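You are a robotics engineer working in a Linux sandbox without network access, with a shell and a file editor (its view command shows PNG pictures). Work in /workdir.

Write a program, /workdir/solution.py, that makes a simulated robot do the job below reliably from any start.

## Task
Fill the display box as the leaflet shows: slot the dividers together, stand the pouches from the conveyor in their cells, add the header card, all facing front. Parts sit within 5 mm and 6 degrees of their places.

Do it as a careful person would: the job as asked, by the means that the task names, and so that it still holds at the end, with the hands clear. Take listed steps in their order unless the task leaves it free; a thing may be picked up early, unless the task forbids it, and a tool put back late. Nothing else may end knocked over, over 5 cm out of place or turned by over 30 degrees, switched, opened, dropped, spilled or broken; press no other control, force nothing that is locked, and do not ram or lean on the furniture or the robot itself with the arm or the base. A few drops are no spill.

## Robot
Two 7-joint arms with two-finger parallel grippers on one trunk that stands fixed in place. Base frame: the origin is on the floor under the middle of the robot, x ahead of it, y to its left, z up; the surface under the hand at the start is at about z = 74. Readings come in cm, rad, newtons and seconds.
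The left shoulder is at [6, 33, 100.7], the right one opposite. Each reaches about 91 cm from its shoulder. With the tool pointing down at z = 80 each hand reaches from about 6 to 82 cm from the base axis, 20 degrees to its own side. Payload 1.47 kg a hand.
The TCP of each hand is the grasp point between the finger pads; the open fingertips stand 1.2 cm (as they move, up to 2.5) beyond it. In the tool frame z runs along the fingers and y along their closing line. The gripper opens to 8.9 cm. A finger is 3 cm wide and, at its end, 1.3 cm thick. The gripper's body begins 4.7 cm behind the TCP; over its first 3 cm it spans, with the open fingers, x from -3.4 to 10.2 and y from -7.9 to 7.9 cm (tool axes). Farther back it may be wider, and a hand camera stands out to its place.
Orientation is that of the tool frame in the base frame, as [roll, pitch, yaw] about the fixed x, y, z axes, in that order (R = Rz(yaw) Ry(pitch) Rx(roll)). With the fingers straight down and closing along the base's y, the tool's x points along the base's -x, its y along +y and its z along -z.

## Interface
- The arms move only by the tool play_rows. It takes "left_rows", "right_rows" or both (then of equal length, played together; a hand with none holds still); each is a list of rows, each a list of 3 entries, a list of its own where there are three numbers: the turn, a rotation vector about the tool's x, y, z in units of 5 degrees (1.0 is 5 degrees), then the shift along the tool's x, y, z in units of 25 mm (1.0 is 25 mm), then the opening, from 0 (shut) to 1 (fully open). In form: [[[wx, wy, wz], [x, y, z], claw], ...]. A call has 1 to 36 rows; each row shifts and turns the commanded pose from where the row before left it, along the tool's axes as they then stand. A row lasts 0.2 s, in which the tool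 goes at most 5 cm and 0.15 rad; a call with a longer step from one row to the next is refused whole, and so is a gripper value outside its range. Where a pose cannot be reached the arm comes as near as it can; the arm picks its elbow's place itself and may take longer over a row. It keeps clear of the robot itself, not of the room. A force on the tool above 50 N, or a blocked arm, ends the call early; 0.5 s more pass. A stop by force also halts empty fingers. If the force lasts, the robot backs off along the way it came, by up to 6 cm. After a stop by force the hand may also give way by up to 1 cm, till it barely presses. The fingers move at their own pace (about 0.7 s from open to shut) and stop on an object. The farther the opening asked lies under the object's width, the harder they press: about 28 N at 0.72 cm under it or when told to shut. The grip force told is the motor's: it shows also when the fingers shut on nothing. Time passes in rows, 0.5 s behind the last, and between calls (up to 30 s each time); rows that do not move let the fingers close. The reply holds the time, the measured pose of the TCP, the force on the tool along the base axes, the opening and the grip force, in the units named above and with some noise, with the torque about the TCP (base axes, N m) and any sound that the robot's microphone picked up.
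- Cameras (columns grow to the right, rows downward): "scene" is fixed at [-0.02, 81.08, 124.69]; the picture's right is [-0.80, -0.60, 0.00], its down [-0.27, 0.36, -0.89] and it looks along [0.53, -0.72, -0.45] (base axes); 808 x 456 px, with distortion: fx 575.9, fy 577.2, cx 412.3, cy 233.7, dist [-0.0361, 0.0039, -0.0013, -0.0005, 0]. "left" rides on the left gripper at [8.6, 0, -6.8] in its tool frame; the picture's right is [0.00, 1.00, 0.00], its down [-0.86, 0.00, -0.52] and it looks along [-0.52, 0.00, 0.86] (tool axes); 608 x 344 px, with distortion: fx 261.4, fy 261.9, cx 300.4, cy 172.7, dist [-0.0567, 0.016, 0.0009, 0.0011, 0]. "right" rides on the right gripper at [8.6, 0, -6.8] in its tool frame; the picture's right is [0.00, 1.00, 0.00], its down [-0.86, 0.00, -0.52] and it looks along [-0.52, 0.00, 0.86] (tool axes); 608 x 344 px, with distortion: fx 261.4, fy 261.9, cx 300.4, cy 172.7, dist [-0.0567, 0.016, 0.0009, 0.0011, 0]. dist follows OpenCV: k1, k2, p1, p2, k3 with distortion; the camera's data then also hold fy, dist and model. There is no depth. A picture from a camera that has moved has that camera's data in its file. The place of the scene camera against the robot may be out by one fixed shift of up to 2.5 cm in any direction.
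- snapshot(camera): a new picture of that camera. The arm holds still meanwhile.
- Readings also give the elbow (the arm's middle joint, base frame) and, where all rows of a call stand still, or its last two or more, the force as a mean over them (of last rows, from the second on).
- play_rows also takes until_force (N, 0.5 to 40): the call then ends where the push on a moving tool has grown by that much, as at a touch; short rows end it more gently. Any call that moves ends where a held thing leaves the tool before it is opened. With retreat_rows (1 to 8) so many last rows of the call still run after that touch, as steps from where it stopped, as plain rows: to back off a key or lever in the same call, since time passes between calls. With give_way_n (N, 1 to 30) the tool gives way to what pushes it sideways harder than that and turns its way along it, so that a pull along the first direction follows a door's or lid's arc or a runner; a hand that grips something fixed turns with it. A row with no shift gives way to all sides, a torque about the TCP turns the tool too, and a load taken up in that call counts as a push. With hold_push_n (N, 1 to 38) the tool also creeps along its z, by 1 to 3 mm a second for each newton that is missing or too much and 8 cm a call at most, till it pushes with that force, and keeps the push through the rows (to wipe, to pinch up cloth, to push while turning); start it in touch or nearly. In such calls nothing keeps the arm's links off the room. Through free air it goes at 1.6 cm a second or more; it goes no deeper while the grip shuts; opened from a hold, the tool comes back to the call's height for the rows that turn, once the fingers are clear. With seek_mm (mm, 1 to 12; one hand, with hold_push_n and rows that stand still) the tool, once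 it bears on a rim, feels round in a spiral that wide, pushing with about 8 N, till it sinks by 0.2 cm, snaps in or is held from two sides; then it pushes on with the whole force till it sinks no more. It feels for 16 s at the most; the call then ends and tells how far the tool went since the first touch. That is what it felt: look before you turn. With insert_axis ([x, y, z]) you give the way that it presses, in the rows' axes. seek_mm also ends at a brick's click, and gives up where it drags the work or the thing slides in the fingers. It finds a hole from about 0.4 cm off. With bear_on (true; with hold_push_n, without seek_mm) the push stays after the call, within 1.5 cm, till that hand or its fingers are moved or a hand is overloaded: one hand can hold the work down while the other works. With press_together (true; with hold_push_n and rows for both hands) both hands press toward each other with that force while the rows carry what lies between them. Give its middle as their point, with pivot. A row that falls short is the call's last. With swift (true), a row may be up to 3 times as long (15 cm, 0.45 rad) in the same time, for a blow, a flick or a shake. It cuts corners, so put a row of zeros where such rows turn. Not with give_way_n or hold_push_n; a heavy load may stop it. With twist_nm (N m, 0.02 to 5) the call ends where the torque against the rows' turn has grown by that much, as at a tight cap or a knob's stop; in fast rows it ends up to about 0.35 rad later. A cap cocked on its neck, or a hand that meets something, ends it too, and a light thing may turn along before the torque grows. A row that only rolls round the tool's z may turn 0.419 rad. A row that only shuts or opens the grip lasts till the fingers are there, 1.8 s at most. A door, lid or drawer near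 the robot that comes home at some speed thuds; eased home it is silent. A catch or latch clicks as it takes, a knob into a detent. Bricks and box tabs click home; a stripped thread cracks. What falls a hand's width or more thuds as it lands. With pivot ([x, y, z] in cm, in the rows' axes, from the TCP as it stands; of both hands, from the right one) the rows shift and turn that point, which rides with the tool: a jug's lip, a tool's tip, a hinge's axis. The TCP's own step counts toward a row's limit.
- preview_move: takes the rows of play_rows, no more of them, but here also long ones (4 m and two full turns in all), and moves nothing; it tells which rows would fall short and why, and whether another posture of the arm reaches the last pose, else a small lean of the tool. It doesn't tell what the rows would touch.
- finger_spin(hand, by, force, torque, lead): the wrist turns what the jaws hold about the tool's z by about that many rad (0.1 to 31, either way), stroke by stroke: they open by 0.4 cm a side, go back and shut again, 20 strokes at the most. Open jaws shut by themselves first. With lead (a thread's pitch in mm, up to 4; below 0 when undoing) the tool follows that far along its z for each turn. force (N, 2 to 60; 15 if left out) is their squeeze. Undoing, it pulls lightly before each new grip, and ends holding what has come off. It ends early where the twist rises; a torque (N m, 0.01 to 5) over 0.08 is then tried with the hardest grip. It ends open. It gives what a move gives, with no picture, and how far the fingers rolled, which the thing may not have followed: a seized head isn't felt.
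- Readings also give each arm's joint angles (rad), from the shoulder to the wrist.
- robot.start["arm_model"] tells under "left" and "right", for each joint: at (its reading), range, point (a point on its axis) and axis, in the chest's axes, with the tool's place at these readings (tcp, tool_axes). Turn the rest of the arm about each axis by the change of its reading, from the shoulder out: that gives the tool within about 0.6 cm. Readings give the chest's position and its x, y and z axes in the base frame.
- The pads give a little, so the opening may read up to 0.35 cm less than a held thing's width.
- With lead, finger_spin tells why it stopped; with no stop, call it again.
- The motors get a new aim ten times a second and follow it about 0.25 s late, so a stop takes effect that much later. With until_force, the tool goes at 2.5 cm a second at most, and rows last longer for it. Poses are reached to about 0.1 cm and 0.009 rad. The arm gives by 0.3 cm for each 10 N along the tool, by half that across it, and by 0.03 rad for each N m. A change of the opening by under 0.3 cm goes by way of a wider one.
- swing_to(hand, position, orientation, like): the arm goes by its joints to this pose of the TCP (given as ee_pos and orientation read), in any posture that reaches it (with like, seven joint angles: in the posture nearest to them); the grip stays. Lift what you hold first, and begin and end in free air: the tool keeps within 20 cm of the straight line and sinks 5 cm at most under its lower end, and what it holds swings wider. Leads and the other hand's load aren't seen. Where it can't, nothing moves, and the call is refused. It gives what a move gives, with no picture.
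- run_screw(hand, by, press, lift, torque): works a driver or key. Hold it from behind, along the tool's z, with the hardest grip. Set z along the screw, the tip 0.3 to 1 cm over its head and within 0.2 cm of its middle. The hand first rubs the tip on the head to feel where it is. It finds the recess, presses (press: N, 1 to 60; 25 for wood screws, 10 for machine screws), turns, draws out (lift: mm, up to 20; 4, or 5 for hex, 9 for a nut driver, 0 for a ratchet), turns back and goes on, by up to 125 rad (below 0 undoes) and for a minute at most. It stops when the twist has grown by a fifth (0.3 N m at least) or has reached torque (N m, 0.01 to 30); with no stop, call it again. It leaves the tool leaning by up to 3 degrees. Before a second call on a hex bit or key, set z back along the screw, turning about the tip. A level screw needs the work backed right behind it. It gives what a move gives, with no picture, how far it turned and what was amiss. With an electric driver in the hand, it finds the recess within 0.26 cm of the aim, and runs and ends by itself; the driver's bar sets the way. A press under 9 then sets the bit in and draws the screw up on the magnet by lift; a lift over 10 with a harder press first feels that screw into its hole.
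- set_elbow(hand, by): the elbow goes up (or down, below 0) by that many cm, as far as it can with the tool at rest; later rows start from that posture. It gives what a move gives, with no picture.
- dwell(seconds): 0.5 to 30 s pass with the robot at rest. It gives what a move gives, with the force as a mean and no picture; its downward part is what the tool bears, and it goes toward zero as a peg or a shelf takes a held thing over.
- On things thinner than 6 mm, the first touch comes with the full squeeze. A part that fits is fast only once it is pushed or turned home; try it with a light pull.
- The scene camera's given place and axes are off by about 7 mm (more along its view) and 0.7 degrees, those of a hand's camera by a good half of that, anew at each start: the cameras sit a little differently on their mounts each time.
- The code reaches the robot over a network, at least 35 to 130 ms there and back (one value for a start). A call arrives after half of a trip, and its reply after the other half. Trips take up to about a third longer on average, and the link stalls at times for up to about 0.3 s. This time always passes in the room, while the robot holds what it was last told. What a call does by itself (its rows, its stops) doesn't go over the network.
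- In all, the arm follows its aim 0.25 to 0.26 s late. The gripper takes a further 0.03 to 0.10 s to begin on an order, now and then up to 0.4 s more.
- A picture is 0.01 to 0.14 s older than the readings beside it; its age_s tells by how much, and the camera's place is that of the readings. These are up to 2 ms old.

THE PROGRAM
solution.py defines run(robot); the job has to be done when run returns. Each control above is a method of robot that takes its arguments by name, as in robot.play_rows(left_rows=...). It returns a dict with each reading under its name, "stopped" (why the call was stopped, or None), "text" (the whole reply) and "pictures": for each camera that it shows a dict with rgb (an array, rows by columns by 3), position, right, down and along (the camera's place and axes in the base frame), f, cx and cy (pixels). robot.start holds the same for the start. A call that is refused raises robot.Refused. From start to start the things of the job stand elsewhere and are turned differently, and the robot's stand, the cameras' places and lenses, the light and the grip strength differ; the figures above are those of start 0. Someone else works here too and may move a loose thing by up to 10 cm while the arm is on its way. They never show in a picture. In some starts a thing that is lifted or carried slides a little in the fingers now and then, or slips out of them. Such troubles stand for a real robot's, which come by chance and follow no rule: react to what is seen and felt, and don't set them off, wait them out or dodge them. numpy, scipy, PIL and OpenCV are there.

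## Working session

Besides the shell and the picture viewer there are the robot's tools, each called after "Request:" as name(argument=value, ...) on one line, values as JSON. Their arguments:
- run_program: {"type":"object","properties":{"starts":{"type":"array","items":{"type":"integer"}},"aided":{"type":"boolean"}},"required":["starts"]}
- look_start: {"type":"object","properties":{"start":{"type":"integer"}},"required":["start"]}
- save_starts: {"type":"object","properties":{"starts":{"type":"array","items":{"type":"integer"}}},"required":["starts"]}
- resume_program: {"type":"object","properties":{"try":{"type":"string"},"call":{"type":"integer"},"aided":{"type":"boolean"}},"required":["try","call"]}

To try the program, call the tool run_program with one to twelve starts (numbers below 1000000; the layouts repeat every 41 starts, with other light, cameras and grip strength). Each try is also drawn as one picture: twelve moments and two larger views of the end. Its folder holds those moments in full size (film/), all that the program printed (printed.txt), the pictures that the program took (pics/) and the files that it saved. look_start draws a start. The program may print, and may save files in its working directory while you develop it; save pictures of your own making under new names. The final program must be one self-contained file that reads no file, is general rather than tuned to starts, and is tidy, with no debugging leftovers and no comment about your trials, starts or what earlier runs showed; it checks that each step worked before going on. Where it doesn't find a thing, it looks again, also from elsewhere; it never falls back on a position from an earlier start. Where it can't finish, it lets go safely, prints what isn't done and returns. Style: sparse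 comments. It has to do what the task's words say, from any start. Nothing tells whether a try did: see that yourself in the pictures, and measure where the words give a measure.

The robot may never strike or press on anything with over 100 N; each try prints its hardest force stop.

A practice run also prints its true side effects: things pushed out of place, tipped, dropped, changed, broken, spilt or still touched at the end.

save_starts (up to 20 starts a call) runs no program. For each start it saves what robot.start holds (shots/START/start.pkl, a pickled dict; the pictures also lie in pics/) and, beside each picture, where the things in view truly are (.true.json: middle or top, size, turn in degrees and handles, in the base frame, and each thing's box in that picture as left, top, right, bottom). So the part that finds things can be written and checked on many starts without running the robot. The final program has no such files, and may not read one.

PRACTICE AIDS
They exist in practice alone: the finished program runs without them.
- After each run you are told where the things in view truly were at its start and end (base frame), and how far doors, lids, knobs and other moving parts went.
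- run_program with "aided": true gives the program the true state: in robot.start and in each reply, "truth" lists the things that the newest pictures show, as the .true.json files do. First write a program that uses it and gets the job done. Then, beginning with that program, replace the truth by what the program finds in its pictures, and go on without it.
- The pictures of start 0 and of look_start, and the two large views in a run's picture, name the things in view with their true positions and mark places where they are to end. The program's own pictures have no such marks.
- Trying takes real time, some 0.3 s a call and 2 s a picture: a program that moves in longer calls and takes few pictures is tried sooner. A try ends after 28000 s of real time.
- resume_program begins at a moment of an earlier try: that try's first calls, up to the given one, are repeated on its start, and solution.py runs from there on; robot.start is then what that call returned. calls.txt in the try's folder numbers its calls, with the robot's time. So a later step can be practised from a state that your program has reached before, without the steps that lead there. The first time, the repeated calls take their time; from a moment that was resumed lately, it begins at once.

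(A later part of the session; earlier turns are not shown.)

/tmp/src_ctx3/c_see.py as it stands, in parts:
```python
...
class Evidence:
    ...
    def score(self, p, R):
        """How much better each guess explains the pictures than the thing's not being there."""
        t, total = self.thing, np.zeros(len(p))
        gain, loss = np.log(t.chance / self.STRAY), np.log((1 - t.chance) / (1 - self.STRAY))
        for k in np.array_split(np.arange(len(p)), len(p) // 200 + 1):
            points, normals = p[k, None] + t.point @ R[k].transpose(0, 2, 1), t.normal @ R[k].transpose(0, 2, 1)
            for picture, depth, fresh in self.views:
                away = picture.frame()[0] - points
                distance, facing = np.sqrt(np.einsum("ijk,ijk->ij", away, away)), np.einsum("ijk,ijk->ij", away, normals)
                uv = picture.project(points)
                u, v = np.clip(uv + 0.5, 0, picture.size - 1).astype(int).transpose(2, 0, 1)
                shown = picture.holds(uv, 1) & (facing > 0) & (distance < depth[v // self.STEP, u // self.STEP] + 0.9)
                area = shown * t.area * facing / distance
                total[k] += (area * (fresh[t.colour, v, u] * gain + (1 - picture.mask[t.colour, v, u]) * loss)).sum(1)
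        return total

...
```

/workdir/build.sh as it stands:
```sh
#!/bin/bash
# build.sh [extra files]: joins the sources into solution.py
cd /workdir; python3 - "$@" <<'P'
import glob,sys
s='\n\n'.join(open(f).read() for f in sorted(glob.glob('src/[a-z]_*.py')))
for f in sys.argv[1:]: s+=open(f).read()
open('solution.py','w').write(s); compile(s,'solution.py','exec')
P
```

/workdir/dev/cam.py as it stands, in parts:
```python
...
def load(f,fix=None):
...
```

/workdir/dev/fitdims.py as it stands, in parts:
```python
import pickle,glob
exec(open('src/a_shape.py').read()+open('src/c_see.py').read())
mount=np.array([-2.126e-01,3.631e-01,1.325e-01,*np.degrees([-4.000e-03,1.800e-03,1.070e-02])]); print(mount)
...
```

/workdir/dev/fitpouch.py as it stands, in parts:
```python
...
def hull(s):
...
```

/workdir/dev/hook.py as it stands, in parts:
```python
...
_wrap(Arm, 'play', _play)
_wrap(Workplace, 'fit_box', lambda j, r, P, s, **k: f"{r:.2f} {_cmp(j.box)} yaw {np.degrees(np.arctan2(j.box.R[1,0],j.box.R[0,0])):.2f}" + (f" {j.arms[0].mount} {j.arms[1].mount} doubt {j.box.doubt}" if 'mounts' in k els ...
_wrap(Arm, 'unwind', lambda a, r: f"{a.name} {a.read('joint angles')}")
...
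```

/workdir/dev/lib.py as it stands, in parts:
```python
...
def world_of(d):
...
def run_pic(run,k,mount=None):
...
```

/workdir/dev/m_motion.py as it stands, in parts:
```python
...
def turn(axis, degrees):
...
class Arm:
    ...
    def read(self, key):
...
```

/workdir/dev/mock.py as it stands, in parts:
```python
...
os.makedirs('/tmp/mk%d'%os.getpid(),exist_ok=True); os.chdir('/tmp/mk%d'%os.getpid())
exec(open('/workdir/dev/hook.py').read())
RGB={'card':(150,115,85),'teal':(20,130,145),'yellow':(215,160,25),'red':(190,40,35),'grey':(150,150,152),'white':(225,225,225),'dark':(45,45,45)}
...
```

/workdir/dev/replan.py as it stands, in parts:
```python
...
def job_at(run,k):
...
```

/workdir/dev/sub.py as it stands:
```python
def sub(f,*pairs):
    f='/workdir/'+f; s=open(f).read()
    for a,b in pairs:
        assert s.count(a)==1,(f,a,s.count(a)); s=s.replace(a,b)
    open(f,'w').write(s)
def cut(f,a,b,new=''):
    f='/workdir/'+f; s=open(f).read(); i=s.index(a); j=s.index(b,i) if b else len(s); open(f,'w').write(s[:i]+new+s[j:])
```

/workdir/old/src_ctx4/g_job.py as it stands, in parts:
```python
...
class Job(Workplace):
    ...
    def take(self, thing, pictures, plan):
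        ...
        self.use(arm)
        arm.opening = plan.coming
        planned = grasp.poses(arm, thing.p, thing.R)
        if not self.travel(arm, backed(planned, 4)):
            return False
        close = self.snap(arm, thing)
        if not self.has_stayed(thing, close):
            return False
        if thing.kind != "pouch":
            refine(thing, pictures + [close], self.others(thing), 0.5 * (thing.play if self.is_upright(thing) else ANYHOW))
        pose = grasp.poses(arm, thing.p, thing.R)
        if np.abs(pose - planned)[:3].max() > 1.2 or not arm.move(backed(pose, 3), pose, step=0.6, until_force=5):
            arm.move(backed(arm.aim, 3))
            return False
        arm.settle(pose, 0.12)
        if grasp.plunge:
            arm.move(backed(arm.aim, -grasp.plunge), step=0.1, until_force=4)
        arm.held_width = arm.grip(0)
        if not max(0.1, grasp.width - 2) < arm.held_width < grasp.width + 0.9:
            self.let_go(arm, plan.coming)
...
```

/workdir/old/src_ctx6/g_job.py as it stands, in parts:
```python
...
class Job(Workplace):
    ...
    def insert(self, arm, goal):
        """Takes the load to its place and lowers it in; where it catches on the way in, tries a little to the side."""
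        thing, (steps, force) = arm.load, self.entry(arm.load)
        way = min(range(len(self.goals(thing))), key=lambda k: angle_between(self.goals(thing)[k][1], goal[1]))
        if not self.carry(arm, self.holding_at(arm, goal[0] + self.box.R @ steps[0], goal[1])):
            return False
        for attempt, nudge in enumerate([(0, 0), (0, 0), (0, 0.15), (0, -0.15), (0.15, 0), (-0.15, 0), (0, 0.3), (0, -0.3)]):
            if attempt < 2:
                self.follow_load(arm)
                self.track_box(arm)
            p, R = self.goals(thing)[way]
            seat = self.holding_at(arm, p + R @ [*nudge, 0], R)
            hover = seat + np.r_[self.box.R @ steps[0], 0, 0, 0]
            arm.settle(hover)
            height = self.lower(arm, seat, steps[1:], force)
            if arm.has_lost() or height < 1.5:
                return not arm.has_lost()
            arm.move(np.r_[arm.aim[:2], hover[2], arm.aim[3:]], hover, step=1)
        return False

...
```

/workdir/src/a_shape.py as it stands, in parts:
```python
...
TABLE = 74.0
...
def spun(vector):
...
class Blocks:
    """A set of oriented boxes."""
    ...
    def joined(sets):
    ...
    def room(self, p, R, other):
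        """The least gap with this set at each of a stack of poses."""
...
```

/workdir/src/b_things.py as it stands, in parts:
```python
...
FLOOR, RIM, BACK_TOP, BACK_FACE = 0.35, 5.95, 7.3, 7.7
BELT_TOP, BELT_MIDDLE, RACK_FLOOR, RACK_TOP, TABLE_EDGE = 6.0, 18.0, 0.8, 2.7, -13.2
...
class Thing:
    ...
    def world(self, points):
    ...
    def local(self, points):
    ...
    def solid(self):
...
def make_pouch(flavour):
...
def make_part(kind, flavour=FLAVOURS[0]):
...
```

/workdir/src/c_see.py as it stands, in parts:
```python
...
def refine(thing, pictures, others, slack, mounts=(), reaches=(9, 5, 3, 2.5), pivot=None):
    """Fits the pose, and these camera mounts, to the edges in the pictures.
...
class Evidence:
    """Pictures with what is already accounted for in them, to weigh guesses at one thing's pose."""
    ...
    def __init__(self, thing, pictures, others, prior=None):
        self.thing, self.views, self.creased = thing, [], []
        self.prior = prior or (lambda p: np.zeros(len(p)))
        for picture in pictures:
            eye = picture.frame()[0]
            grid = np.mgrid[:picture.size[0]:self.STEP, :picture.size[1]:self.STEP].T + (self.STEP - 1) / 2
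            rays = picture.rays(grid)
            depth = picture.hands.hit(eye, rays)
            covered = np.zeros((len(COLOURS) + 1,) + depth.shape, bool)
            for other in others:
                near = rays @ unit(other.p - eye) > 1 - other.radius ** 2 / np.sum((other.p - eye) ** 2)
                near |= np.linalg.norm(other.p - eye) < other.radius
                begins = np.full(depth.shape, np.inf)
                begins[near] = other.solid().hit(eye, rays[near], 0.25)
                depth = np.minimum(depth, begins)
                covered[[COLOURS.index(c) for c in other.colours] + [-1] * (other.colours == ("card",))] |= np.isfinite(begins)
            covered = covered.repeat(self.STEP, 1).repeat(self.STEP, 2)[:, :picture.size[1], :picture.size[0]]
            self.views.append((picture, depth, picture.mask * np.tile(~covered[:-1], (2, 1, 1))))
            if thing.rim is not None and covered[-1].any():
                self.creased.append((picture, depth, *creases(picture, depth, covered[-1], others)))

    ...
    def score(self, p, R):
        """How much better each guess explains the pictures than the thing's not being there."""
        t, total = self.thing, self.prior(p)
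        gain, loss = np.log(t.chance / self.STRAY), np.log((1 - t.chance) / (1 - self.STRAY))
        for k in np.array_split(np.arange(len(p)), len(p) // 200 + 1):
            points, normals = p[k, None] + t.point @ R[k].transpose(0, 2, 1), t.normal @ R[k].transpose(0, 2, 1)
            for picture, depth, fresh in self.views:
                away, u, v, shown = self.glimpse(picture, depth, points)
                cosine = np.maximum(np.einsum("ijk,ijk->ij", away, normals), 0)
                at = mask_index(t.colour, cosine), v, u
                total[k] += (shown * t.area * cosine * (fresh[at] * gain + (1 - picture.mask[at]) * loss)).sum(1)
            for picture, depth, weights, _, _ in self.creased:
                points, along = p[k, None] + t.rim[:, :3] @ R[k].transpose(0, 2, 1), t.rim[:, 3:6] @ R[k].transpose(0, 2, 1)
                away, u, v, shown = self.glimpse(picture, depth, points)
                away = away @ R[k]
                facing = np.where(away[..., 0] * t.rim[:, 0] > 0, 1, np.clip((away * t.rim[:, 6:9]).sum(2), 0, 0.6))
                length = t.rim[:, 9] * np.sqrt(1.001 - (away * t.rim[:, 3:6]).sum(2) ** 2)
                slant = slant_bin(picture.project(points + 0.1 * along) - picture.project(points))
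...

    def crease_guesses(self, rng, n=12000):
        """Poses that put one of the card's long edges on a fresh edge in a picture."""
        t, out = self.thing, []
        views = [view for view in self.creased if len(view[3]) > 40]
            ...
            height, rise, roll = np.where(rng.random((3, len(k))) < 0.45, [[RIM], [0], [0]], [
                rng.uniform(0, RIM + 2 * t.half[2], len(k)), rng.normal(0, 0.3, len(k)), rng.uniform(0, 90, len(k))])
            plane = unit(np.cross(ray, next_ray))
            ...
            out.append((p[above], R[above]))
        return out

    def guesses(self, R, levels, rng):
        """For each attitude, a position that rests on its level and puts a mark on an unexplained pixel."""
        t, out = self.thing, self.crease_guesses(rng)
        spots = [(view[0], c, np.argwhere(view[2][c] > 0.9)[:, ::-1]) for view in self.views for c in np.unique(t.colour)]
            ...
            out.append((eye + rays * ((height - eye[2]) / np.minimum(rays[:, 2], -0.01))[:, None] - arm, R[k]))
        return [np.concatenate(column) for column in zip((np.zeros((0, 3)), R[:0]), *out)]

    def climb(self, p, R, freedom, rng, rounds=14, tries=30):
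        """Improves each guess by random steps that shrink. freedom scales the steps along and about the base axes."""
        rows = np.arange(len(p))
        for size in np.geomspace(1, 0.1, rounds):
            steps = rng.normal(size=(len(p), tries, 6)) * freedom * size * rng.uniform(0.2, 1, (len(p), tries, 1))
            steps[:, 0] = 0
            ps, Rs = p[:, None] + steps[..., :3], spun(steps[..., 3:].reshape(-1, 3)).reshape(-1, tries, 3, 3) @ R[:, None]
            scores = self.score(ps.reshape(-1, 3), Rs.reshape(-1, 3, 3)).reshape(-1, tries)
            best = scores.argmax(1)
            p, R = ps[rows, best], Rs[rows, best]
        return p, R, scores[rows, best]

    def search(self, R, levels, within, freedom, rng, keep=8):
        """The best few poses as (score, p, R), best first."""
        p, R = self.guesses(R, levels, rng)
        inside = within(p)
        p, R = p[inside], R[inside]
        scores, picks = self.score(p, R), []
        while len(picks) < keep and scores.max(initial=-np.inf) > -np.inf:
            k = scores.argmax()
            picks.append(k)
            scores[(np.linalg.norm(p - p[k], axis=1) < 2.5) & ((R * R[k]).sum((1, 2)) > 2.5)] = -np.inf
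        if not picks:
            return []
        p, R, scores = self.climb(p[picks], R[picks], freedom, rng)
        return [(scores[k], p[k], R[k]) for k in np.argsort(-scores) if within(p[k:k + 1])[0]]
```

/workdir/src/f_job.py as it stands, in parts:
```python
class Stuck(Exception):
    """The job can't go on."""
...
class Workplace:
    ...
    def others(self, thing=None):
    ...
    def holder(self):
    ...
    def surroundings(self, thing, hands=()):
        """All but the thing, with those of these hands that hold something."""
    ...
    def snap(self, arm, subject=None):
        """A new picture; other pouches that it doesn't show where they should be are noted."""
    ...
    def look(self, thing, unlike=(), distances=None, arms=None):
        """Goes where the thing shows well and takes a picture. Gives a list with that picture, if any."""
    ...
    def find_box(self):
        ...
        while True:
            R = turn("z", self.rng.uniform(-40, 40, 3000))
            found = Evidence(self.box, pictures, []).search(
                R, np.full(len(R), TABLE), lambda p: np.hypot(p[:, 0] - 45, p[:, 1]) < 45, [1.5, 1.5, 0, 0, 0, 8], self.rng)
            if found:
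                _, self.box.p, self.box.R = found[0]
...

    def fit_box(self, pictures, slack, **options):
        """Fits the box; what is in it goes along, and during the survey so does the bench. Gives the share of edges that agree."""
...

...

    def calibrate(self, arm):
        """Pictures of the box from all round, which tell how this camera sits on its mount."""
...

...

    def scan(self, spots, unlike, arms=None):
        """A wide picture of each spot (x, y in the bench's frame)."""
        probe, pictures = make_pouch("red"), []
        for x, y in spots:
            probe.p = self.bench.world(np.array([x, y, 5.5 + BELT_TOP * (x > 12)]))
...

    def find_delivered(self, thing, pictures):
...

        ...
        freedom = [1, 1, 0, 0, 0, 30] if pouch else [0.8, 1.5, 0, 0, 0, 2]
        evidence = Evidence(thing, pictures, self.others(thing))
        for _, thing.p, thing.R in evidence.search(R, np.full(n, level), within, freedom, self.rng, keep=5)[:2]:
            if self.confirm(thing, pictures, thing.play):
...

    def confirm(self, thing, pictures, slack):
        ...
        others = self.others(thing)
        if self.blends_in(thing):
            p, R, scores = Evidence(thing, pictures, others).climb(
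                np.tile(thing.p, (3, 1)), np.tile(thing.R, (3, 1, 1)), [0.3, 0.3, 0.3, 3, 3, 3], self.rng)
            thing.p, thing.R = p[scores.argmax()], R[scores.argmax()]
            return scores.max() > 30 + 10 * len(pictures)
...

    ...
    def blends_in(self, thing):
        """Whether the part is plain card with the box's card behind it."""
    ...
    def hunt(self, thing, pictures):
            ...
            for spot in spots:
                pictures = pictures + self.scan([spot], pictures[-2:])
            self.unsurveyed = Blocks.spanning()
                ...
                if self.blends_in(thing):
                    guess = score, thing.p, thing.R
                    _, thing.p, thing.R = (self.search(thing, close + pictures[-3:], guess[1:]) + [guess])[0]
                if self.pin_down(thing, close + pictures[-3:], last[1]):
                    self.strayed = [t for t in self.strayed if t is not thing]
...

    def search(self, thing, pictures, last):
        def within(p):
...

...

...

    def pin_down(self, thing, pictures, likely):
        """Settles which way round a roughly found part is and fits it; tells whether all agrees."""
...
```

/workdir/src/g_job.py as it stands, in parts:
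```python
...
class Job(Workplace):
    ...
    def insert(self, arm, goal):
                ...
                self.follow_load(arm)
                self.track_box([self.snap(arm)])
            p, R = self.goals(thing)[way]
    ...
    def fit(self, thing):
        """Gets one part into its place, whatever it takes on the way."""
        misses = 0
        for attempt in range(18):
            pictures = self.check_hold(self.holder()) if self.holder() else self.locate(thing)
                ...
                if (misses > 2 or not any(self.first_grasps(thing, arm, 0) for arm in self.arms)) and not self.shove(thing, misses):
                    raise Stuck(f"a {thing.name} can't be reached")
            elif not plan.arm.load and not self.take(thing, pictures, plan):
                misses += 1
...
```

```bash
cd /workdir; cat > dev/t18.py <<'P'
__name__='m'; exec(open('/workdir/dev/t16.py').read())
for run,ks in (('028_start39',(101,102,103,104,105)),('028_start1041',(92,93,94,95,96)),('028_start39',(134,135,136,137))):
  for off in ([0,0,0,0],[.2,-.15,0,0],[0,-.7,.6,3],[1,.5,.5,-2]):
    j,W=job_at(run,ks[0]); P=[run_pic(run,k) for k in ks]; j.grips=1
    for t in W[1:5]+W[6:]: t.done=True
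    if ks[0]==134:
        j.cards[4].p=None
        W0=world_of(run_pic(run,105).d)[0]
        for a,b in zip(W,W0):
            if a is not j.cards[4]: a.p,a.R=b.p,b.R
    tr=[u for u in P[0].d['truth'] if u['name']=='display box']; tr=np.array(tr[0]['centre'])-[.4,0,3.7] if tr else j.box.p.copy()
    loc=[(t,j.box.local(t.p),j.box.R.T@t.R) for t in W if t.done]
    j.box.p=j.box.p+off[:3]; j.box.R=j.box.R@turn('x',off[3])
    for t,p,R in loc: t.p,t.R=j.box.world(p),j.box.R@R
    a=j.fit_box(P,[0.15, 0.15, 0.002, 0.002, 0.002, 0.3], reaches=(4, 2.5)); e=j.box.p-tr
    b=j.fit_box(P,[1, 1, 0.3, 1.5, 1.5, 3], reaches=(20, 14, 8, 4, 2.5))
    print(run,off,'%.2f'%a,e,'%.2f'%b,j.box.p-tr,Rot.from_matrix(j.box.R).as_rotvec(degrees=True),j.box.doubt)
P
python3 dev/t18.py
```

```text
028_start39 [0, 0, 0, 0] 0.83 [-0.02 -0.06 -0.  ] 0.89 [-0.02 -0.07  0.08] [-0.57  0.17  0.32] [0.03 0.02 0.04 0.24 0.31 0.09]
028_start39 [0.2, -0.15, 0, 0] 0.82 [-0.02 -0.06 -0.  ] 0.89 [-0.02 -0.07  0.08] [-0.59  0.19  0.32] [0.03 0.02 0.04 0.24 0.31 0.09]
028_start39 [0, -0.7, 0.6, 3] 0.58 [ 0.05 -0.24  0.62] 0.88 [-0.01 -0.09  0.1 ] [-0.43  0.16  0.32] [0.03 0.02 0.03 0.22 0.29 0.09]
028_start39 [1, 0.5, 0.5, -2] 0.14 [0.76 0.19 0.51] 0.84 [0.01 0.   0.1 ] [-0.33 -0.07  0.42] [0.03 0.02 0.04 0.26 0.3  0.1 ]
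028_start1041 [0, 0, 0, 0] 0.80 [-0.    0.11 -0.  ] 0.82 [0.03 0.09 0.07] [ 0.   -0.39 -0.3 ] [0.02 0.02 0.03 0.14 0.26 0.07]
028_start1041 [0.2, -0.15, 0, 0] 0.81 [ 0.   0.1 -0. ] 0.82 [0.03 0.09 0.07] [ 0.   -0.39 -0.3 ] [0.02 0.02 0.03 0.14 0.26 0.07]
028_start1041 [0, -0.7, 0.6, 3] 0.36 [ 0.02 -0.38  0.61] 0.80 [0.03 0.09 0.08] [ 0.09 -0.39 -0.3 ] [0.03 0.02 0.04 0.15 0.28 0.06]
028_start1041 [1, 0.5, 0.5, -2] 0.21 [0.67 0.11 0.52] 0.82 [0.03 0.09 0.08] [ 0.06 -0.41 -0.29] [0.03 0.02 0.03 0.15 0.26 0.07]
028_start39 [0, 0, 0, 0] 0.13 [ 0.29  0.02 -0.  ] 0.60 [ 2.31  0.03 -0.41] [-5.44  0.43  2.48] [0.05 0.03 0.04 0.26 0.73 0.16]
028_start39 [0.2, -0.15, 0, 0] 0.15 [ 0.34 -0.09 -0.  ] 0.60 [ 2.25  0.08 -0.42] [-5.27  1.51  2.37] [0.05 0.03 0.04 0.27 0.73 0.15]
028_start39 [0, -0.7, 0.6, 3] 0.12 [ 0.25 -0.08  0.62] 0.60 [ 2.54  0.08 -0.02] [-3.1  -0.73  1.67] [0.05 0.03 0.04 0.33 0.62 0.17]
028_start39 [1, 0.5, 0.5, -2] 0.14 [1.13 0.38 0.51] 0.58 [2.71 0.31 0.37] [-2.21 -1.23  1.26] [0.05 0.03 0.05 0.37 0.72 0.15]
```

```bash
cd /workdir; python3 - <<'P'
exec(open('/workdir/dev/sub.py').read())
cut('src/f_job.py','    def fit_box(self','    def calibrate(self','''    def fit_box(self, pictures, slack, least=0, **options):
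        """Fits the box, unless less than the least share of edges then agrees. Gives that share.

        What is in the box goes along, and during the survey so does the bench.
        """
        parts, before = [t for t in self.others(self.box) if t not in self.fixtures], (self.box.p, self.box.R)
        inside = [(t, self.box.local(t.p), self.box.R.T @ t.R) for t in parts if t.done]
        share = refine(self.box, pictures, parts, slack, **options)
        if share < least:
            self.box.p, self.box.R = before
        for thing, p, R in inside:
            thing.p, thing.R = self.box.world(p), self.box.R @ R
        for fixture in [self.panel] if self.grips else self.fixtures:
            fixture.p, fixture.R = self.box.p, self.box.R
        return share

    def track_box(self, arm):
        """The box has a little play between its stops."""
        self.fit_box([self.snap(arm)], [0.04, 0.04, 0.002, 0.002, 0.002, 0.1], 0.5, reaches=(3, 2.5))

    def remeasure_box(self):
        """A part that catches can lift the box out of its stops."""
        pictures = []
        for _ in range(4):
            pictures += self.look(self.box, pictures, (27, 40))
        if self.fit_box(pictures, [0.15, 0.15, 0.002, 0.002, 0.002, 0.3], 0.7, reaches=(4, 2.5)) < 0.7:
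            self.fit_box(pictures, [1, 1, 0.3, 1.5, 1.5, 3], 0.75, reaches=(20, 14, 8, 4, 2.5))

''')
sub('src/g_job.py',("self.track_box([self.snap(arm)])","self.track_box(arm)"))
sub('dev/hook.py',("lambda j, r, P, s, **k: f\"{r:.2f}","lambda j, r, P, s, *x, **k: f\"{r:.2f}"))
P
cat > dev/mkcases.py <<'P'
# lists the first searches after drops in the saved runs
__name__='m'; exec(open('/workdir/dev/t16.py').read())
import re
cases=[]
for d in sorted(glob.glob('/workdir/runs/0[12]*')):
    run=os.path.basename(d)
    if not os.path.exists(d+'/p020.pkl'): continue
    L=open(d+'/printed.txt').read().split('\n'); fresh=False
    for l in L:
        if 'SLIP' in l: fresh=True; slip=l
        m=re.search(r' p(\d+) search',l)
        if m and fresh:
            fresh=False; k=int(m.group(1))
            try: ds=[pickle.load(open(f'{d}/p{n:03d}.pkl','rb')) for n in (k-2,k-1,k,k+1,k+2)]
            except Exception: continue
            idx=[i for i,x in enumerate(ds[2]['things']) if x[1] is None]
            if len(idx)!=1 or ds[1]['things'][idx[0]][1] is not None: continue
            idx=idx[0]; name=ds[2]['things'][idx][0]; key=name.split()[0] if 'pouch' not in name else 'mini pouch'
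            tr=[u for dd in ds[1:] for u in dd['truth'] or [] if key in u['name'] and not any(i!=idx and x[1] is not None and np.linalg.norm(x[1]-u['centre'])<1 for i,x in enumerate(ds[2]['things']))]
            if not tr or len({tuple(np.round(u['centre'])) for u in tr})>2: continue
            u=tr[0]; box=ds[2]['things'][0]
            cases.append(dict(run=run,k=k,idx=idx,name=name,centre=np.array(u['centre']),yaw=u['yaw'],tilt=u['tilt'],local=(np.array(u['centre'])-box[1])@box[2]))
pickle.dump(cases,open('/workdir/dev/cases.pkl','wb'))
import collections; print(collections.Counter(c['name'].split()[-1] if 'pouch' in c['name'] else c['name'] for c in cases))
P
python3 dev/mkcases.py
```

```text
Counter({'short divider': 49, 'long divider': 11, 'pouch': 10, 'header card': 1})
```

```bash
cd /workdir; cat > dev/t19.py <<'P'
# t19.py part parts [filter]: search and pin_down on the saved drops
import sys; A=sys.argv[1:]
__name__='m'; exec(open('/workdir/dev/t16.py').read())
cases=pickle.load(open('/workdir/dev/cases.pkl','rb')); good=0; n=0
for i,c in list(enumerate(cases))[int(A[0])::int(A[1])]:
    if len(A)>2 and str(i) not in A[2].split(','): continue
    try: j,W=job_at(c['run'],c['k'])
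    except Exception as e: continue
    if abs(j.box.R[2,2]-1)>1e-4: continue
    t=W[c['idx']]; P=[run_pic(c['run'],c['k']+d) for d in (-1,0)]; C=[run_pic(c['run'],c['k']+d) for d in (1,2)]
    rng=np.random.default_rng(i); last=(c['centre']+[*rng.normal(0,2,2),6],turn('z',c['yaw']+90+rng.normal(0,25)))
    def err(p,R): 
        tl=np.degrees(np.arccos(np.clip(R[2,2],-1,1))); return np.linalg.norm(p-c['centre']), min(abs(tl-c['tilt']),abs(180-tl-c['tilt']) if 'divider' in c['name'] else 999)
    t0=time.time(); r=j.search(t,P,last); s=f"{i} {c['run'][:3]}/{c['run'][9:]} {c['name'][:6]} {c['local'].round(0)} T{c['tilt']}"
    n+=1; ok=False
    if r:
        s+=' scan %.0f e%.1f/%.0f'%(r[0][0],*err(*r[0][1:]))
        r2=j.search(t,C+P,r[0][1:]) if err(*r[0][1:])[0]>.8 or True else r
        _,t.p,t.R=(r2+r)[0]; s+=' close %.0f e%.1f/%.0f'%(_,*err(t.p,t.R))
        ok=j.pin_down(t,C+P,last[1]); e=err(t.p,t.R); s+=' pin %s e%.2f/%.0f'%(ok,*e)
        ok=ok and e[0]<.5 and e[1]<7; first=err(*r[0][1:])[0]<1.5
    good+=ok
    if not ok or not first or len(A)>2: print(s,'%.0fs'%(time.time()-t0),flush=True)
print('good',good,'of',n)
P
(timeout 560 python3 dev/t19.py 0 2 > dev/o0.txt 2>&1 &) ; timeout 560 python3 dev/t19.py 1 2 > dev/o1.txt 2>&1; sleep 5; cat dev/o0.txt dev/o1.txt | sed 's/  */ /g'
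```

```text
36 021/29 short [-0. -2. 3.] T0 scan 99 e0.5/9 close 102 e0.4/2 pin True e0.57/5 22s
38 021/30 short [ 3. -26. 4.] T4 scan 147 e40.2/29 close 84 e0.2/1 pin True e0.16/4 26s
48 024/27 short [ 6. -27. 2.] T59 scan 209 e1.5/13 close 581 e0.3/2 pin True e0.07/1 20s
7 017/15 long d [-2. 19. 7.] T17 scan 84 e3.1/7 close 208 e0.4/1 pin True e0.17/0 16s
13 019/0 long d [-2. 17. 3.] T20 scan 133 e2.5/3 close 675 e0.2/3 pin True e0.15/0 15s
19 020/16 short [ -3. -28. 4.] T0 scan 124 e8.7/26 close 460 e8.5/26 pin True e8.64/24 17s
33 021/27 short [-0. 3. 7.] T19 scan 46 e3.8/2 close 96 e0.3/0 pin True e0.10/0 20s
43 023/28 short [ -1. -13. 4.] T4 scan 34 e13.0/19 close 38 e11.8/2 pin False e11.78/1 21s
47 023/31 short [ -1. -13. 4.] T8 scan 15 e8.5/14 close 17 e10.4/8 pin False e10.39/8 26s
57 026/33 long d [-6. 22. 5.] T91 scan 337 e6.9/34 close 856 e6.9/25 pin True e7.58/19 19s
59 026/33 short [-13. -16. -74.] T90 scan 368 e74.9/3 close 749 e74.9/7 pin False e74.64/8 19s
```

```bash
cd /workdir; python3 - <<'P'
exec(open('/workdir/dev/sub.py').read())
sub('src/c_see.py',
("self.prior = prior or (lambda p: np.zeros(len(p)))","self.prior = prior or (lambda p, R: 0)"),
("t, total = self.thing, self.prior(p)","t, total = self.thing, np.zeros(len(p))"),
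("            points, normals = p[k, None] + t.point","            total[k] = self.prior(p[k], R[k])\n            points, normals = p[k, None] + t.point"),
("rng.normal(0, 0.3, len(k))","rng.laplace(0, 0.4, len(k))"),
('''        scores, picks = self.score(p, R), []
        while len(picks) < keep and scores.max(initial=-np.inf) > -np.inf:
            k = scores.argmax()
            picks.append(k)
            scores[(np.linalg.norm(p - p[k], axis=1) < 2.5) & ((R * R[k]).sum((1, 2)) > 2.5)] = -np.inf
        if not picks:
            return []
        p, R, scores = self.climb(p[picks], R[picks], freedom, rng)
        return [(scores[k], p[k], R[k]) for k in np.argsort(-scores) if within(p[k:k + 1])[0]]
''','''        if not len(p):
            return []
        scores = self.score(p, R)
        for count in keep:
            picks = self.distinct(p, R, scores, count)
            p, R, scores = self.climb(p[picks], R[picks], freedom, rng, tries=max(30, 120 // count))
        return [(scores[k], p[k], R[k]) for k in self.distinct(p, R, scores, len(p)) if within(p[k:k + 1])[0]]
'''),
('''    def search(self, R, levels, within, freedom, rng, keep=8):
        """The best few poses as (score, p, R), best first."""
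''','''    def distinct(self, p, R, scores, count):
        """The best guesses that are unlike each other, best first."""
        scores, picks = scores.copy(), []
        while len(picks) < count and scores.max() > -np.inf:
            k = scores.argmax()
            picks.append(k)
            likeness = (R * R[k]).sum(1)
            likeness = np.abs(likeness) if "divider" in self.thing.kind else likeness
            scores[(np.linalg.norm(p - p[k], axis=1) < 2) & (likeness.sum(1) > 2.7)] = -np.inf
        return picks

    def search(self, R, levels, within, freedom, rng, keep):
        """The best few poses as (score, p, R), best first. keep: how many guesses each stage improves."""
'''))
sub('src/f_job.py',
("[1.5, 1.5, 0, 0, 0, 8], self.rng)","[1.5, 1.5, 0, 0, 0, 8], self.rng, [8])"),
("freedom, self.rng, keep=5)","freedom, self.rng, [5])"))
cut('src/f_job.py','    def search(self, thing, pictures, last):','    def pin_down','''    def plausibility(self, thing, views):
        """Marks down poses in which a loose part would be sunk into the box or bench, or afloat."""
        walls, everything = Blocks.joined([self.box.solid(), self.bench.solid()]), self.surroundings(thing)

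        def rate(p, R):
            sunk, afloat = -thing.blocks.room(p, R, walls), thing.blocks.room(p, R, everything) * (not self.holder())
            return -0.6 * thing.half[1:].prod() * views * np.maximum(np.maximum(sunk, afloat) - 0.4, 0)

        return rate

    def search(self, thing, pictures, last):
        def within(p):
            return ((self.bench.local(p) > [TABLE_EDGE, -65, -1]) & (self.bench.local(p) < [45, 65, 10 + thing.half[2]])).all(1)

        def prior(p, R):
            return plausible(p, R) - np.clip(4 * (np.linalg.norm((p - last[0])[:, :2], axis=1) - 5), 0, 40) * (thing.kind != "pouch")

        n, rng, plausible = 3000, self.rng, self.plausibility(thing, len(pictures))
        lying = turn("y", rng.choice([-1, 1], n) * (99 if thing.kind == "pouch" else 90))
        R = np.concatenate([turn("z", rng.uniform(0, 360, n)), turn("z", rng.uniform(0, 360, n)) @ lying,
                            Rot.random(2 * n, rng).as_matrix(), last[1] @ spun(rng.normal(0, 4, (n // 3, 3))),
                            last[1] @ spun(rng.normal(0, [30, 20, 20], (n, 3)))])
        levels = TABLE + rng.choice([0, 0, FLOOR, BELT_TOP, BELT_TOP, RACK_TOP], len(R))
        evidence = Evidence(thing, pictures, self.others(thing), prior)
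        return evidence.search(rng.permutation(R), levels, within, [1, 1, 1, 14, 14, 14], rng, [24, 4])

''')
sub('src/f_job.py',("        evidence = Evidence(thing, pictures, self.others(thing))\n        R = np.array([thing.R @","        evidence = Evidence(thing, pictures, self.others(thing), self.plausibility(thing, len(pictures)))\n        R = np.array([thing.R @"))
P
python3 - <<'P'
import pickle
for i,c in enumerate(pickle.load(open('/workdir/dev/cases.pkl','rb'))):
    if i>=55 or i==19: print(i,c['run'],c['k'],c['name'],c['local'].round(1),c['yaw'],c['tilt'])
P
grep -n "p2[6-9] \|p3[01] " runs/026_start33/printed.txt | cut -c1-220 | head -14
```

```text
19 020_start16 95 short divider [ -3.1 -27.6   3.6] 90.0 0
55 026_start32 40 short divider [-1.  -8.8  6.7] -90.0 41
56 026_start33 27 long divider [-1.5 22.1  5.7] -87.0 48
57 026_start33 37 long divider [-5.9 22.1  4.7] -99.0 91
58 026_start33 70 short divider [  1.2 -15.7   4.5] -121.0 103
59 026_start33 119 short divider [-12.9 -15.8 -73.9] 87.0 90
60 026_start34 28 short divider [-1.3 -4.1  3.1] -90.0 16
61 026_start34 45 short divider [-1.  -8.4  8.7] 180.0 1
62 026_start35 27 long divider [-1.9  6.5  6.9] -90.0 19
63 026_start35 36 long divider [-2.3  3.8  6.4] -90.0 16
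64 026_start35 45 short divider [0.5 1.2 3.1] -80.0 12
65 026_start35 63 short divider [  3.1 -26.8   3.6] -90.0 0
66 026_start36 29 short divider [-0.9 -8.7  6.7] -90.0 42
67 026_start36 50 short divider [-0.9 -8.7  6.7] -90.0 42
68 026_start37 31 long divider [-0.5  1.9  3.5] -90.0 90
69 026_start37 63 short divider [ -0.9 -20.1   3.5] -90.0 7
70 028_start1041 67 yellow pouch [ 17.7 -12.9  11.5] -103.0 0
29: 161.9 c67 p26 elbow {'hand': 'left', 'by': 30} [-6.17, 35.26, 127.85]
30: 164.4 c69 p27 search 214 [-0.3 22.2  1.1] t111 | 205 [ 0.  21.   0.9] t86 TRUE ['[-1.5 22.1  5.7] y-87 T48', '[ 0.2 30.5  3.6] y-90 T5'] [5.7s]
31: 171.8 c70 p27 elbow {'hand': 'left', 'by': 30} [-6.78, 34.27, 127.59]
32: 177.9 c74 p29 pin_down True long divider at [-2.  21.8  2.7] y90 t62 ERR [-0.48 -0.27 -3.02] dy177 T48 [2.9s]
33: 177.9 c74 p29 locate long divider at [-2.  21.8  2.7] y90 t62 ERR [-0.48 -0.27 -3.02] dy177 T48 doubt [0.15 0.06 1.11 0.78] [11.0s]
34: 177.9 c74 p29 relay_plan None [2.5s]
35: 177.9 c74 p29 shove False long divider at [-2.  21.8  2.7] y90 t62 ERR [-0.48 -0.27 -3.02] dy177 T48 [0.0s]
36: 177.9 c74 p29 STUCK a long divider can't be reached long divider at [-2.  21.8  2.7] y90 t62 ERR [-0.48 -0.27 -3.02] dy177 T48
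37: 195.8 c78 p31 locate long divider at [ 0.3 30.5  3.5] y-89 t1 ERR [ 0.15  0.04 -0.05] dy1 T5 doubt [0.03 0.04 0.54 0.12] [0.9s]
```

```bash
cd /workdir; (timeout 560 python3 dev/t19.py 0 2 56,58,60,62,64,66,68,48,36,38 > dev/o0.txt 2>&1 &) ; timeout 560 python3 dev/t19.py 1 2 55,61,63,65,67,69,7,13,33,43,47 > dev/o1.txt 2>&1; sleep 20; cat dev/o0.txt dev/o1.txt | sed 's/  */ /g'
```

```text
36 021/29 short [-0. -2. 3.] T0 scan 104 e1.4/4 close 90 e2.8/5 pin True e2.97/4 31s
38 021/30 short [ 3. -26. 4.] T4 scan 125 e37.4/33 close 125 e37.4/33 pin False e40.94/47 30s
48 024/27 short [ 6. -27. 2.] T59 scan 197 e0.4/1 close 584 e0.2/4 pin True e0.07/1 39s
56 026/33 long d [-2. 22. 6.] T48 scan 201 e4.3/27 close 419 e0.7/9 pin True e0.45/7 41s
58 026/33 short [ 1. -16. 4.] T103 scan 238 e27.5/13 close 573 e28.1/11 pin True e28.29/12 35s
60 026/34 short [-1. -4. 3.] T16 scan 29 e5.9/7 close 53 e0.1/0 pin False e0.19/0 39s
62 026/35 long d [-2. 6. 7.] T19 scan 64 e5.0/23 close 217 e0.8/0 pin True e0.92/0 38s
64 026/35 short [0. 1. 3.] T12 scan 53 e1.3/2 close 146 e0.1/1 pin True e0.12/0 38s
66 026/36 short [-1. -9. 7.] T42 scan 54 e0.6/3 close 121 e0.2/0 pin True e0.16/0 42s
68 026/37 long d [-1. 2. 4.] T90 scan 52 e2.2/1 close 30 e1.9/1 pin False e1.79/0 36s
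good 3 of 10
7 017/15 long d [-2. 19. 7.] T17 scan 90 e0.2/1 close 190 e1.1/0 pin True e0.17/0 36s
13 019/0 long d [-2. 17. 3.] T20 scan 164 e1.4/3 close 688 e0.3/2 pin True e0.15/0 32s
33 021/27 short [-0. 3. 7.] T19 scan 80 e0.8/9 close 114 e1.0/9 pin True e0.96/8 28s
43 023/28 short [ -1. -13. 4.] T4 scan 34 e10.5/20 close 35 e13.7/1 pin False e13.92/1 39s
47 023/31 short [ -1. -13. 4.] T8 scan 19 e9.1/32 close 16 e9.2/78 pin False e9.25/78 40s
55 026/32 short [-1. -9. 7.] T41 scan 66 e1.4/9 close 192 e0.2/1 pin True e0.19/0 43s
61 026/34 short [-1. -8. 9.] T1 scan 92 e0.3/4 close 221 e0.1/0 pin True e0.13/0 42s
63 026/35 long d [-2. 4. 6.] T16 scan 88 e1.6/7 close 260 e0.1/0 pin True e0.16/0 37s
65 026/35 short [ 3. -27. 4.] T0 scan 129 e0.2/3 close 321 e0.1/2 pin True e0.11/0 31s
67 026/36 short [-1. -9. 7.] T42 scan 19 e6.9/20 close 259 e16.1/26 pin True e16.13/26 32s
69 026/37 short [ -1. -20. 3.] T7 scan 113 e0.2/0 close 319 e0.1/1 pin True e0.19/1 40s
good 7 of 11
```

```bash
cd /workdir; python3 - <<'P'
exec(open('/workdir/dev/sub.py').read())
cut('src/c_see.py','    def climb(self','    def distinct(self','''    def climb(self, p, R, freedom, rng, rounds=14, tries=30):
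        """Improves each guess by random steps that shrink. freedom scales the steps along and about the thing's axes."""
        rows, shape = np.arange(len(p)), (len(p), tries)
        for size in np.geomspace(1, 0.1, rounds):
            steps = rng.normal(size=(*shape, 6)) * freedom * size * rng.uniform(0.2, 1.4, (*shape, 1)) * (rng.random((*shape, 6)) < 0.5)
            steps[:, 0], pivots = 0, rng.integers(-1, 2, (*shape, 3, 1)) * self.thing.half[:, None]
            Rs = R[:, None] @ spun(steps[..., 3:].reshape(-1, 3)).reshape(*shape, 3, 3)
            ps = p[:, None] + (R[:, None] @ (steps[..., :3, None] + pivots) - Rs @ pivots)[..., 0]
            scores = self.score(ps.reshape(-1, 3), Rs.reshape(-1, 3, 3)).reshape(shape)
            best = scores.argmax(1)
            p, R = ps[rows, best], Rs[rows, best]
        return p, R, scores[rows, best]

''')
sub('src/c_see.py',
('''    def search(self, R, levels, within, freedom, rng, keep):
        """The best few poses as (score, p, R), best first. keep: how many guesses each stage improves."""
        p, R = self.guesses(R, levels, rng)
''','''    def search(self, guesses, within, freedom, rng, keep):
        """The best few poses as (score, p, R), best first. keep: how many guesses each stage improves."""
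        p, R = map(np.concatenate, zip((np.zeros((0, 3)), np.zeros((0, 3, 3))), *guesses))
'''),
('''    def guesses(self, R, levels, rng):''','''    def colour_guesses(self, R, levels, rng):'''),
("t, out = self.thing, self.crease_guesses(rng)","t, out = self.thing, []"),
("        return [np.concatenate(column) for column in zip((np.zeros((0, 3)), R[:0]), *out)]\n","        return out\n"))
sub('src/f_job.py',
('''            R = turn("z", self.rng.uniform(-40, 40, 3000))
            found = Evidence(self.box, pictures, []).search(
                R, np.full(len(R), TABLE), lambda p: np.hypot(p[:, 0] - 45, p[:, 1]) < 45, [1.5, 1.5, 0, 0, 0, 8], self.rng, [8])
''','''            evidence, n = Evidence(self.box, pictures, []), 3000
            guesses = evidence.colour_guesses(turn("z", self.rng.uniform(-40, 40, n)), np.full(n, TABLE), self.rng)
            found = evidence.search(guesses, lambda p: np.hypot(p[:, 0] - 45, p[:, 1]) < 45, [1.5, 1.5, 0, 0, 0, 8], self.rng, [8])
'''),
('''        for _, thing.p, thing.R in evidence.search(R, np.full(n, level), within, freedom, self.rng, [5])[:2]:
''','''        guesses = evidence.colour_guesses(R, np.full(n, level), self.rng)
        for _, thing.p, thing.R in evidence.search(guesses, within, freedom, self.rng, [5])[:2]:
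'''))
cut('src/f_job.py','        R = np.concatenate([turn("z", rng.uniform(0, 360, n)), turn','    def pin_down','''        alike = last[1] @ spun(rng.normal(size=(n, 3)) * rng.uniform(0, 30, (n, 1)))
        R = np.concatenate([turn("z", rng.uniform(0, 360, n)), turn("z", rng.uniform(0, 360, n)) @ lying,
                            Rot.random(2 * n, rng).as_matrix(), alike])
        levels = TABLE + rng.choice([0, 0, FLOOR, BELT_TOP, BELT_TOP, RACK_TOP], len(R))
        near = last[0] + rng.normal(size=(n, 3)) * rng.uniform(0, 3, (n, 1))
        sunk = np.c_[near[:, :2], levels[:n] - (alike[:, 2] @ thing.hull.T).min(1)]
        evidence = Evidence(thing, pictures, self.others(thing), prior)
        guesses = [(last[0][None], last[1][None]), (near, alike), (sunk, alike), *evidence.crease_guesses(rng),
                   *evidence.colour_guesses(rng.permutation(R), levels, rng)]
        return evidence.search(guesses, within, [1, 1, 1, 14, 14, 14], rng, [24, 4])

''')
sub('src/f_job.py',('''                    guess = score, thing.p, thing.R
                    _, thing.p, thing.R = (self.search(thing, close + pictures[-3:], guess[1:]) + [guess])[0]
''','''                    guess = score, thing.p, thing.R
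                    _, thing.p, thing.R = (self.search(thing, close + pictures[-3:], guess[1:]) + [guess])[0]
'''))
P
(timeout 560 python3 dev/t19.py 0 2 56,58,60,62,64,66,68,48,36,38 > dev/o0.txt 2>&1 &) ; timeout 560 python3 dev/t19.py 1 2 55,61,63,65,67,69,7,13,33,43,47 > dev/o1.txt 2>&1; sleep 20; cat dev/o0.txt dev/o1.txt | sed 's/  */ /g'
```

```text
36 021/29 short [-0. -2. 3.] T0 scan 115 e0.4/4 close 116 e0.3/4 pin True e0.32/4 40s
38 021/30 short [ 3. -26. 4.] T4 14s
48 024/27 short [ 6. -27. 2.] T59 scan 204 e1.4/18 close 583 e0.3/2 pin True e0.07/1 44s
56 026/33 long d [-2. 22. 6.] T48 scan 202 e6.2/42 close 444 e0.9/12 pin True e0.45/7 39s
58 026/33 short [ 1. -16. 4.] T103 scan 207 e28.8/9 close 530 e29.3/13 pin True e29.03/12 34s
60 026/34 short [-1. -4. 3.] T16 scan 34 e6.0/10 close 55 e0.0/0 pin False e0.05/1 43s
62 026/35 long d [-2. 6. 7.] T19 scan 74 e1.2/2 close 304 e0.1/0 pin True e0.15/0 38s
64 026/35 short [0. 1. 3.] T12 scan 55 e1.4/3 close 134 e0.6/9 pin True e0.52/10 37s
66 026/36 short [-1. -9. 7.] T42 scan 58 e5.3/41 close 165 e0.2/1 pin True e0.17/0 41s
68 026/37 long d [-1. 2. 4.] T90 scan 56 e0.4/2 close 268 e0.2/0 pin True e0.19/0 37s
good 5 of 10
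7 017/15 long d [-2. 19. 7.] T17 scan 84 e0.6/4 close 264 e0.2/0 pin True e0.17/0 42s
13 019/0 long d [-2. 17. 3.] T20 scan 180 e0.4/1 close 689 e0.3/2 pin True e0.15/0 39s
33 021/27 short [-0. 3. 7.] T19 scan 107 e0.1/1 close 179 e0.1/0 pin True e0.07/0 32s
43 023/28 short [ -1. -13. 4.] T4 scan 32 e10.6/83 close 45 e0.2/1 pin True e0.29/1 37s
47 023/31 short [ -1. -13. 4.] T8 scan 29 e8.4/23 close 18 e9.7/4 pin False e9.74/4 40s
55 026/32 short [-1. -9. 7.] T41 scan 88 e0.2/0 close 197 e0.2/1 pin True e0.19/0 50s
61 026/34 short [-1. -8. 9.] T1 scan 100 e0.2/1 close 219 e0.1/1 pin True e0.13/1 40s
63 026/35 long d [-2. 4. 6.] T16 scan 92 e2.1/12 close 325 e0.1/0 pin True e0.16/0 36s
65 026/35 short [ 3. -27. 4.] T0 scan 131 e0.2/3 close 321 e0.1/1 pin True e0.11/0 31s
67 026/36 short [-1. -9. 7.] T42 scan 30 e7.2/27 close 262 e16.2/26 pin True e16.13/26 32s
69 026/37 short [ -1. -20. 3.] T7 scan 113 e0.2/1 close 322 e0.2/1 pin True e0.19/1 37s
good 9 of 11
```

```bash
cd /workdir; python3 - <<'P'
exec(open('/workdir/dev/sub.py').read())
sub('src/c_see.py',('''            p, R, scores = self.climb(p[picks], R[picks], freedom, rng, tries=max(30, 120 // count))
        return [(scores[k], p[k], R[k]) for k in self.distinct(p, R, scores, len(p)) if within(p[k:k + 1])[0]]
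''','''            p, R, scores = self.climb(p[picks], R[picks], freedom, rng, tries=max(30, 120 // count))
            scores[~within(p)] = -1e9
        return [(scores[k], p[k], R[k]) for k in self.distinct(p, R, scores, len(p)) if scores[k] > -1e9]
'''))
sub('src/f_job.py',('''    def scan(self, spots, unlike, arms=None):
        """A wide picture of each spot (x, y in the bench's frame)."""
        probe, pictures = make_pouch("red"), []
''','''    def scan(self, spots, unlike, arms=None, kind="pouch"):
        """A wide picture of each spot (x, y in the bench's frame) that would frame a part of this kind."""
        probe, pictures = make_part(kind), []
'''),
("self.scan([spot], pictures[-2:])","self.scan([spot], pictures[-2:], kind=thing.kind)"),
('''                if self.blends_in(thing):
                    guess = score, thing.p, thing.R
                    _, thing.p, thing.R = (self.search(thing, close + pictures[-3:], guess[1:]) + [guess])[0]
''','''                if thing.kind != "pouch":
                    guess = score, thing.p, thing.R
                    _, thing.p, thing.R = (self.search(thing, close + pictures[-3:], guess[1:]) + [guess])[0]
'''))
sub('src/g_job.py',('''        misses = 0
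        for attempt in range(18):''','''        misses = doubts = 0
        for attempt in range(20):'''),
('''                    raise Stuck(f"a {thing.name} can't be reached")
''','''                    thing.fallen, doubts = True, doubts + 1
                    if doubts > 2:
                        raise Stuck(f"a {thing.name} can't be reached")
'''))
P
echo "_CFG.update(chance=1, only=[0,1,2,3], salt=3, times=(1.8, 9.5), kinds='ls'); _S['limit'] = 520; _S['shoves'] = 1; _S['routes'] = 1" > dev/cfg.py; ./build.sh dev/hook.py dev/inject.py dev/cfg.py
```

```text
(no output)
```

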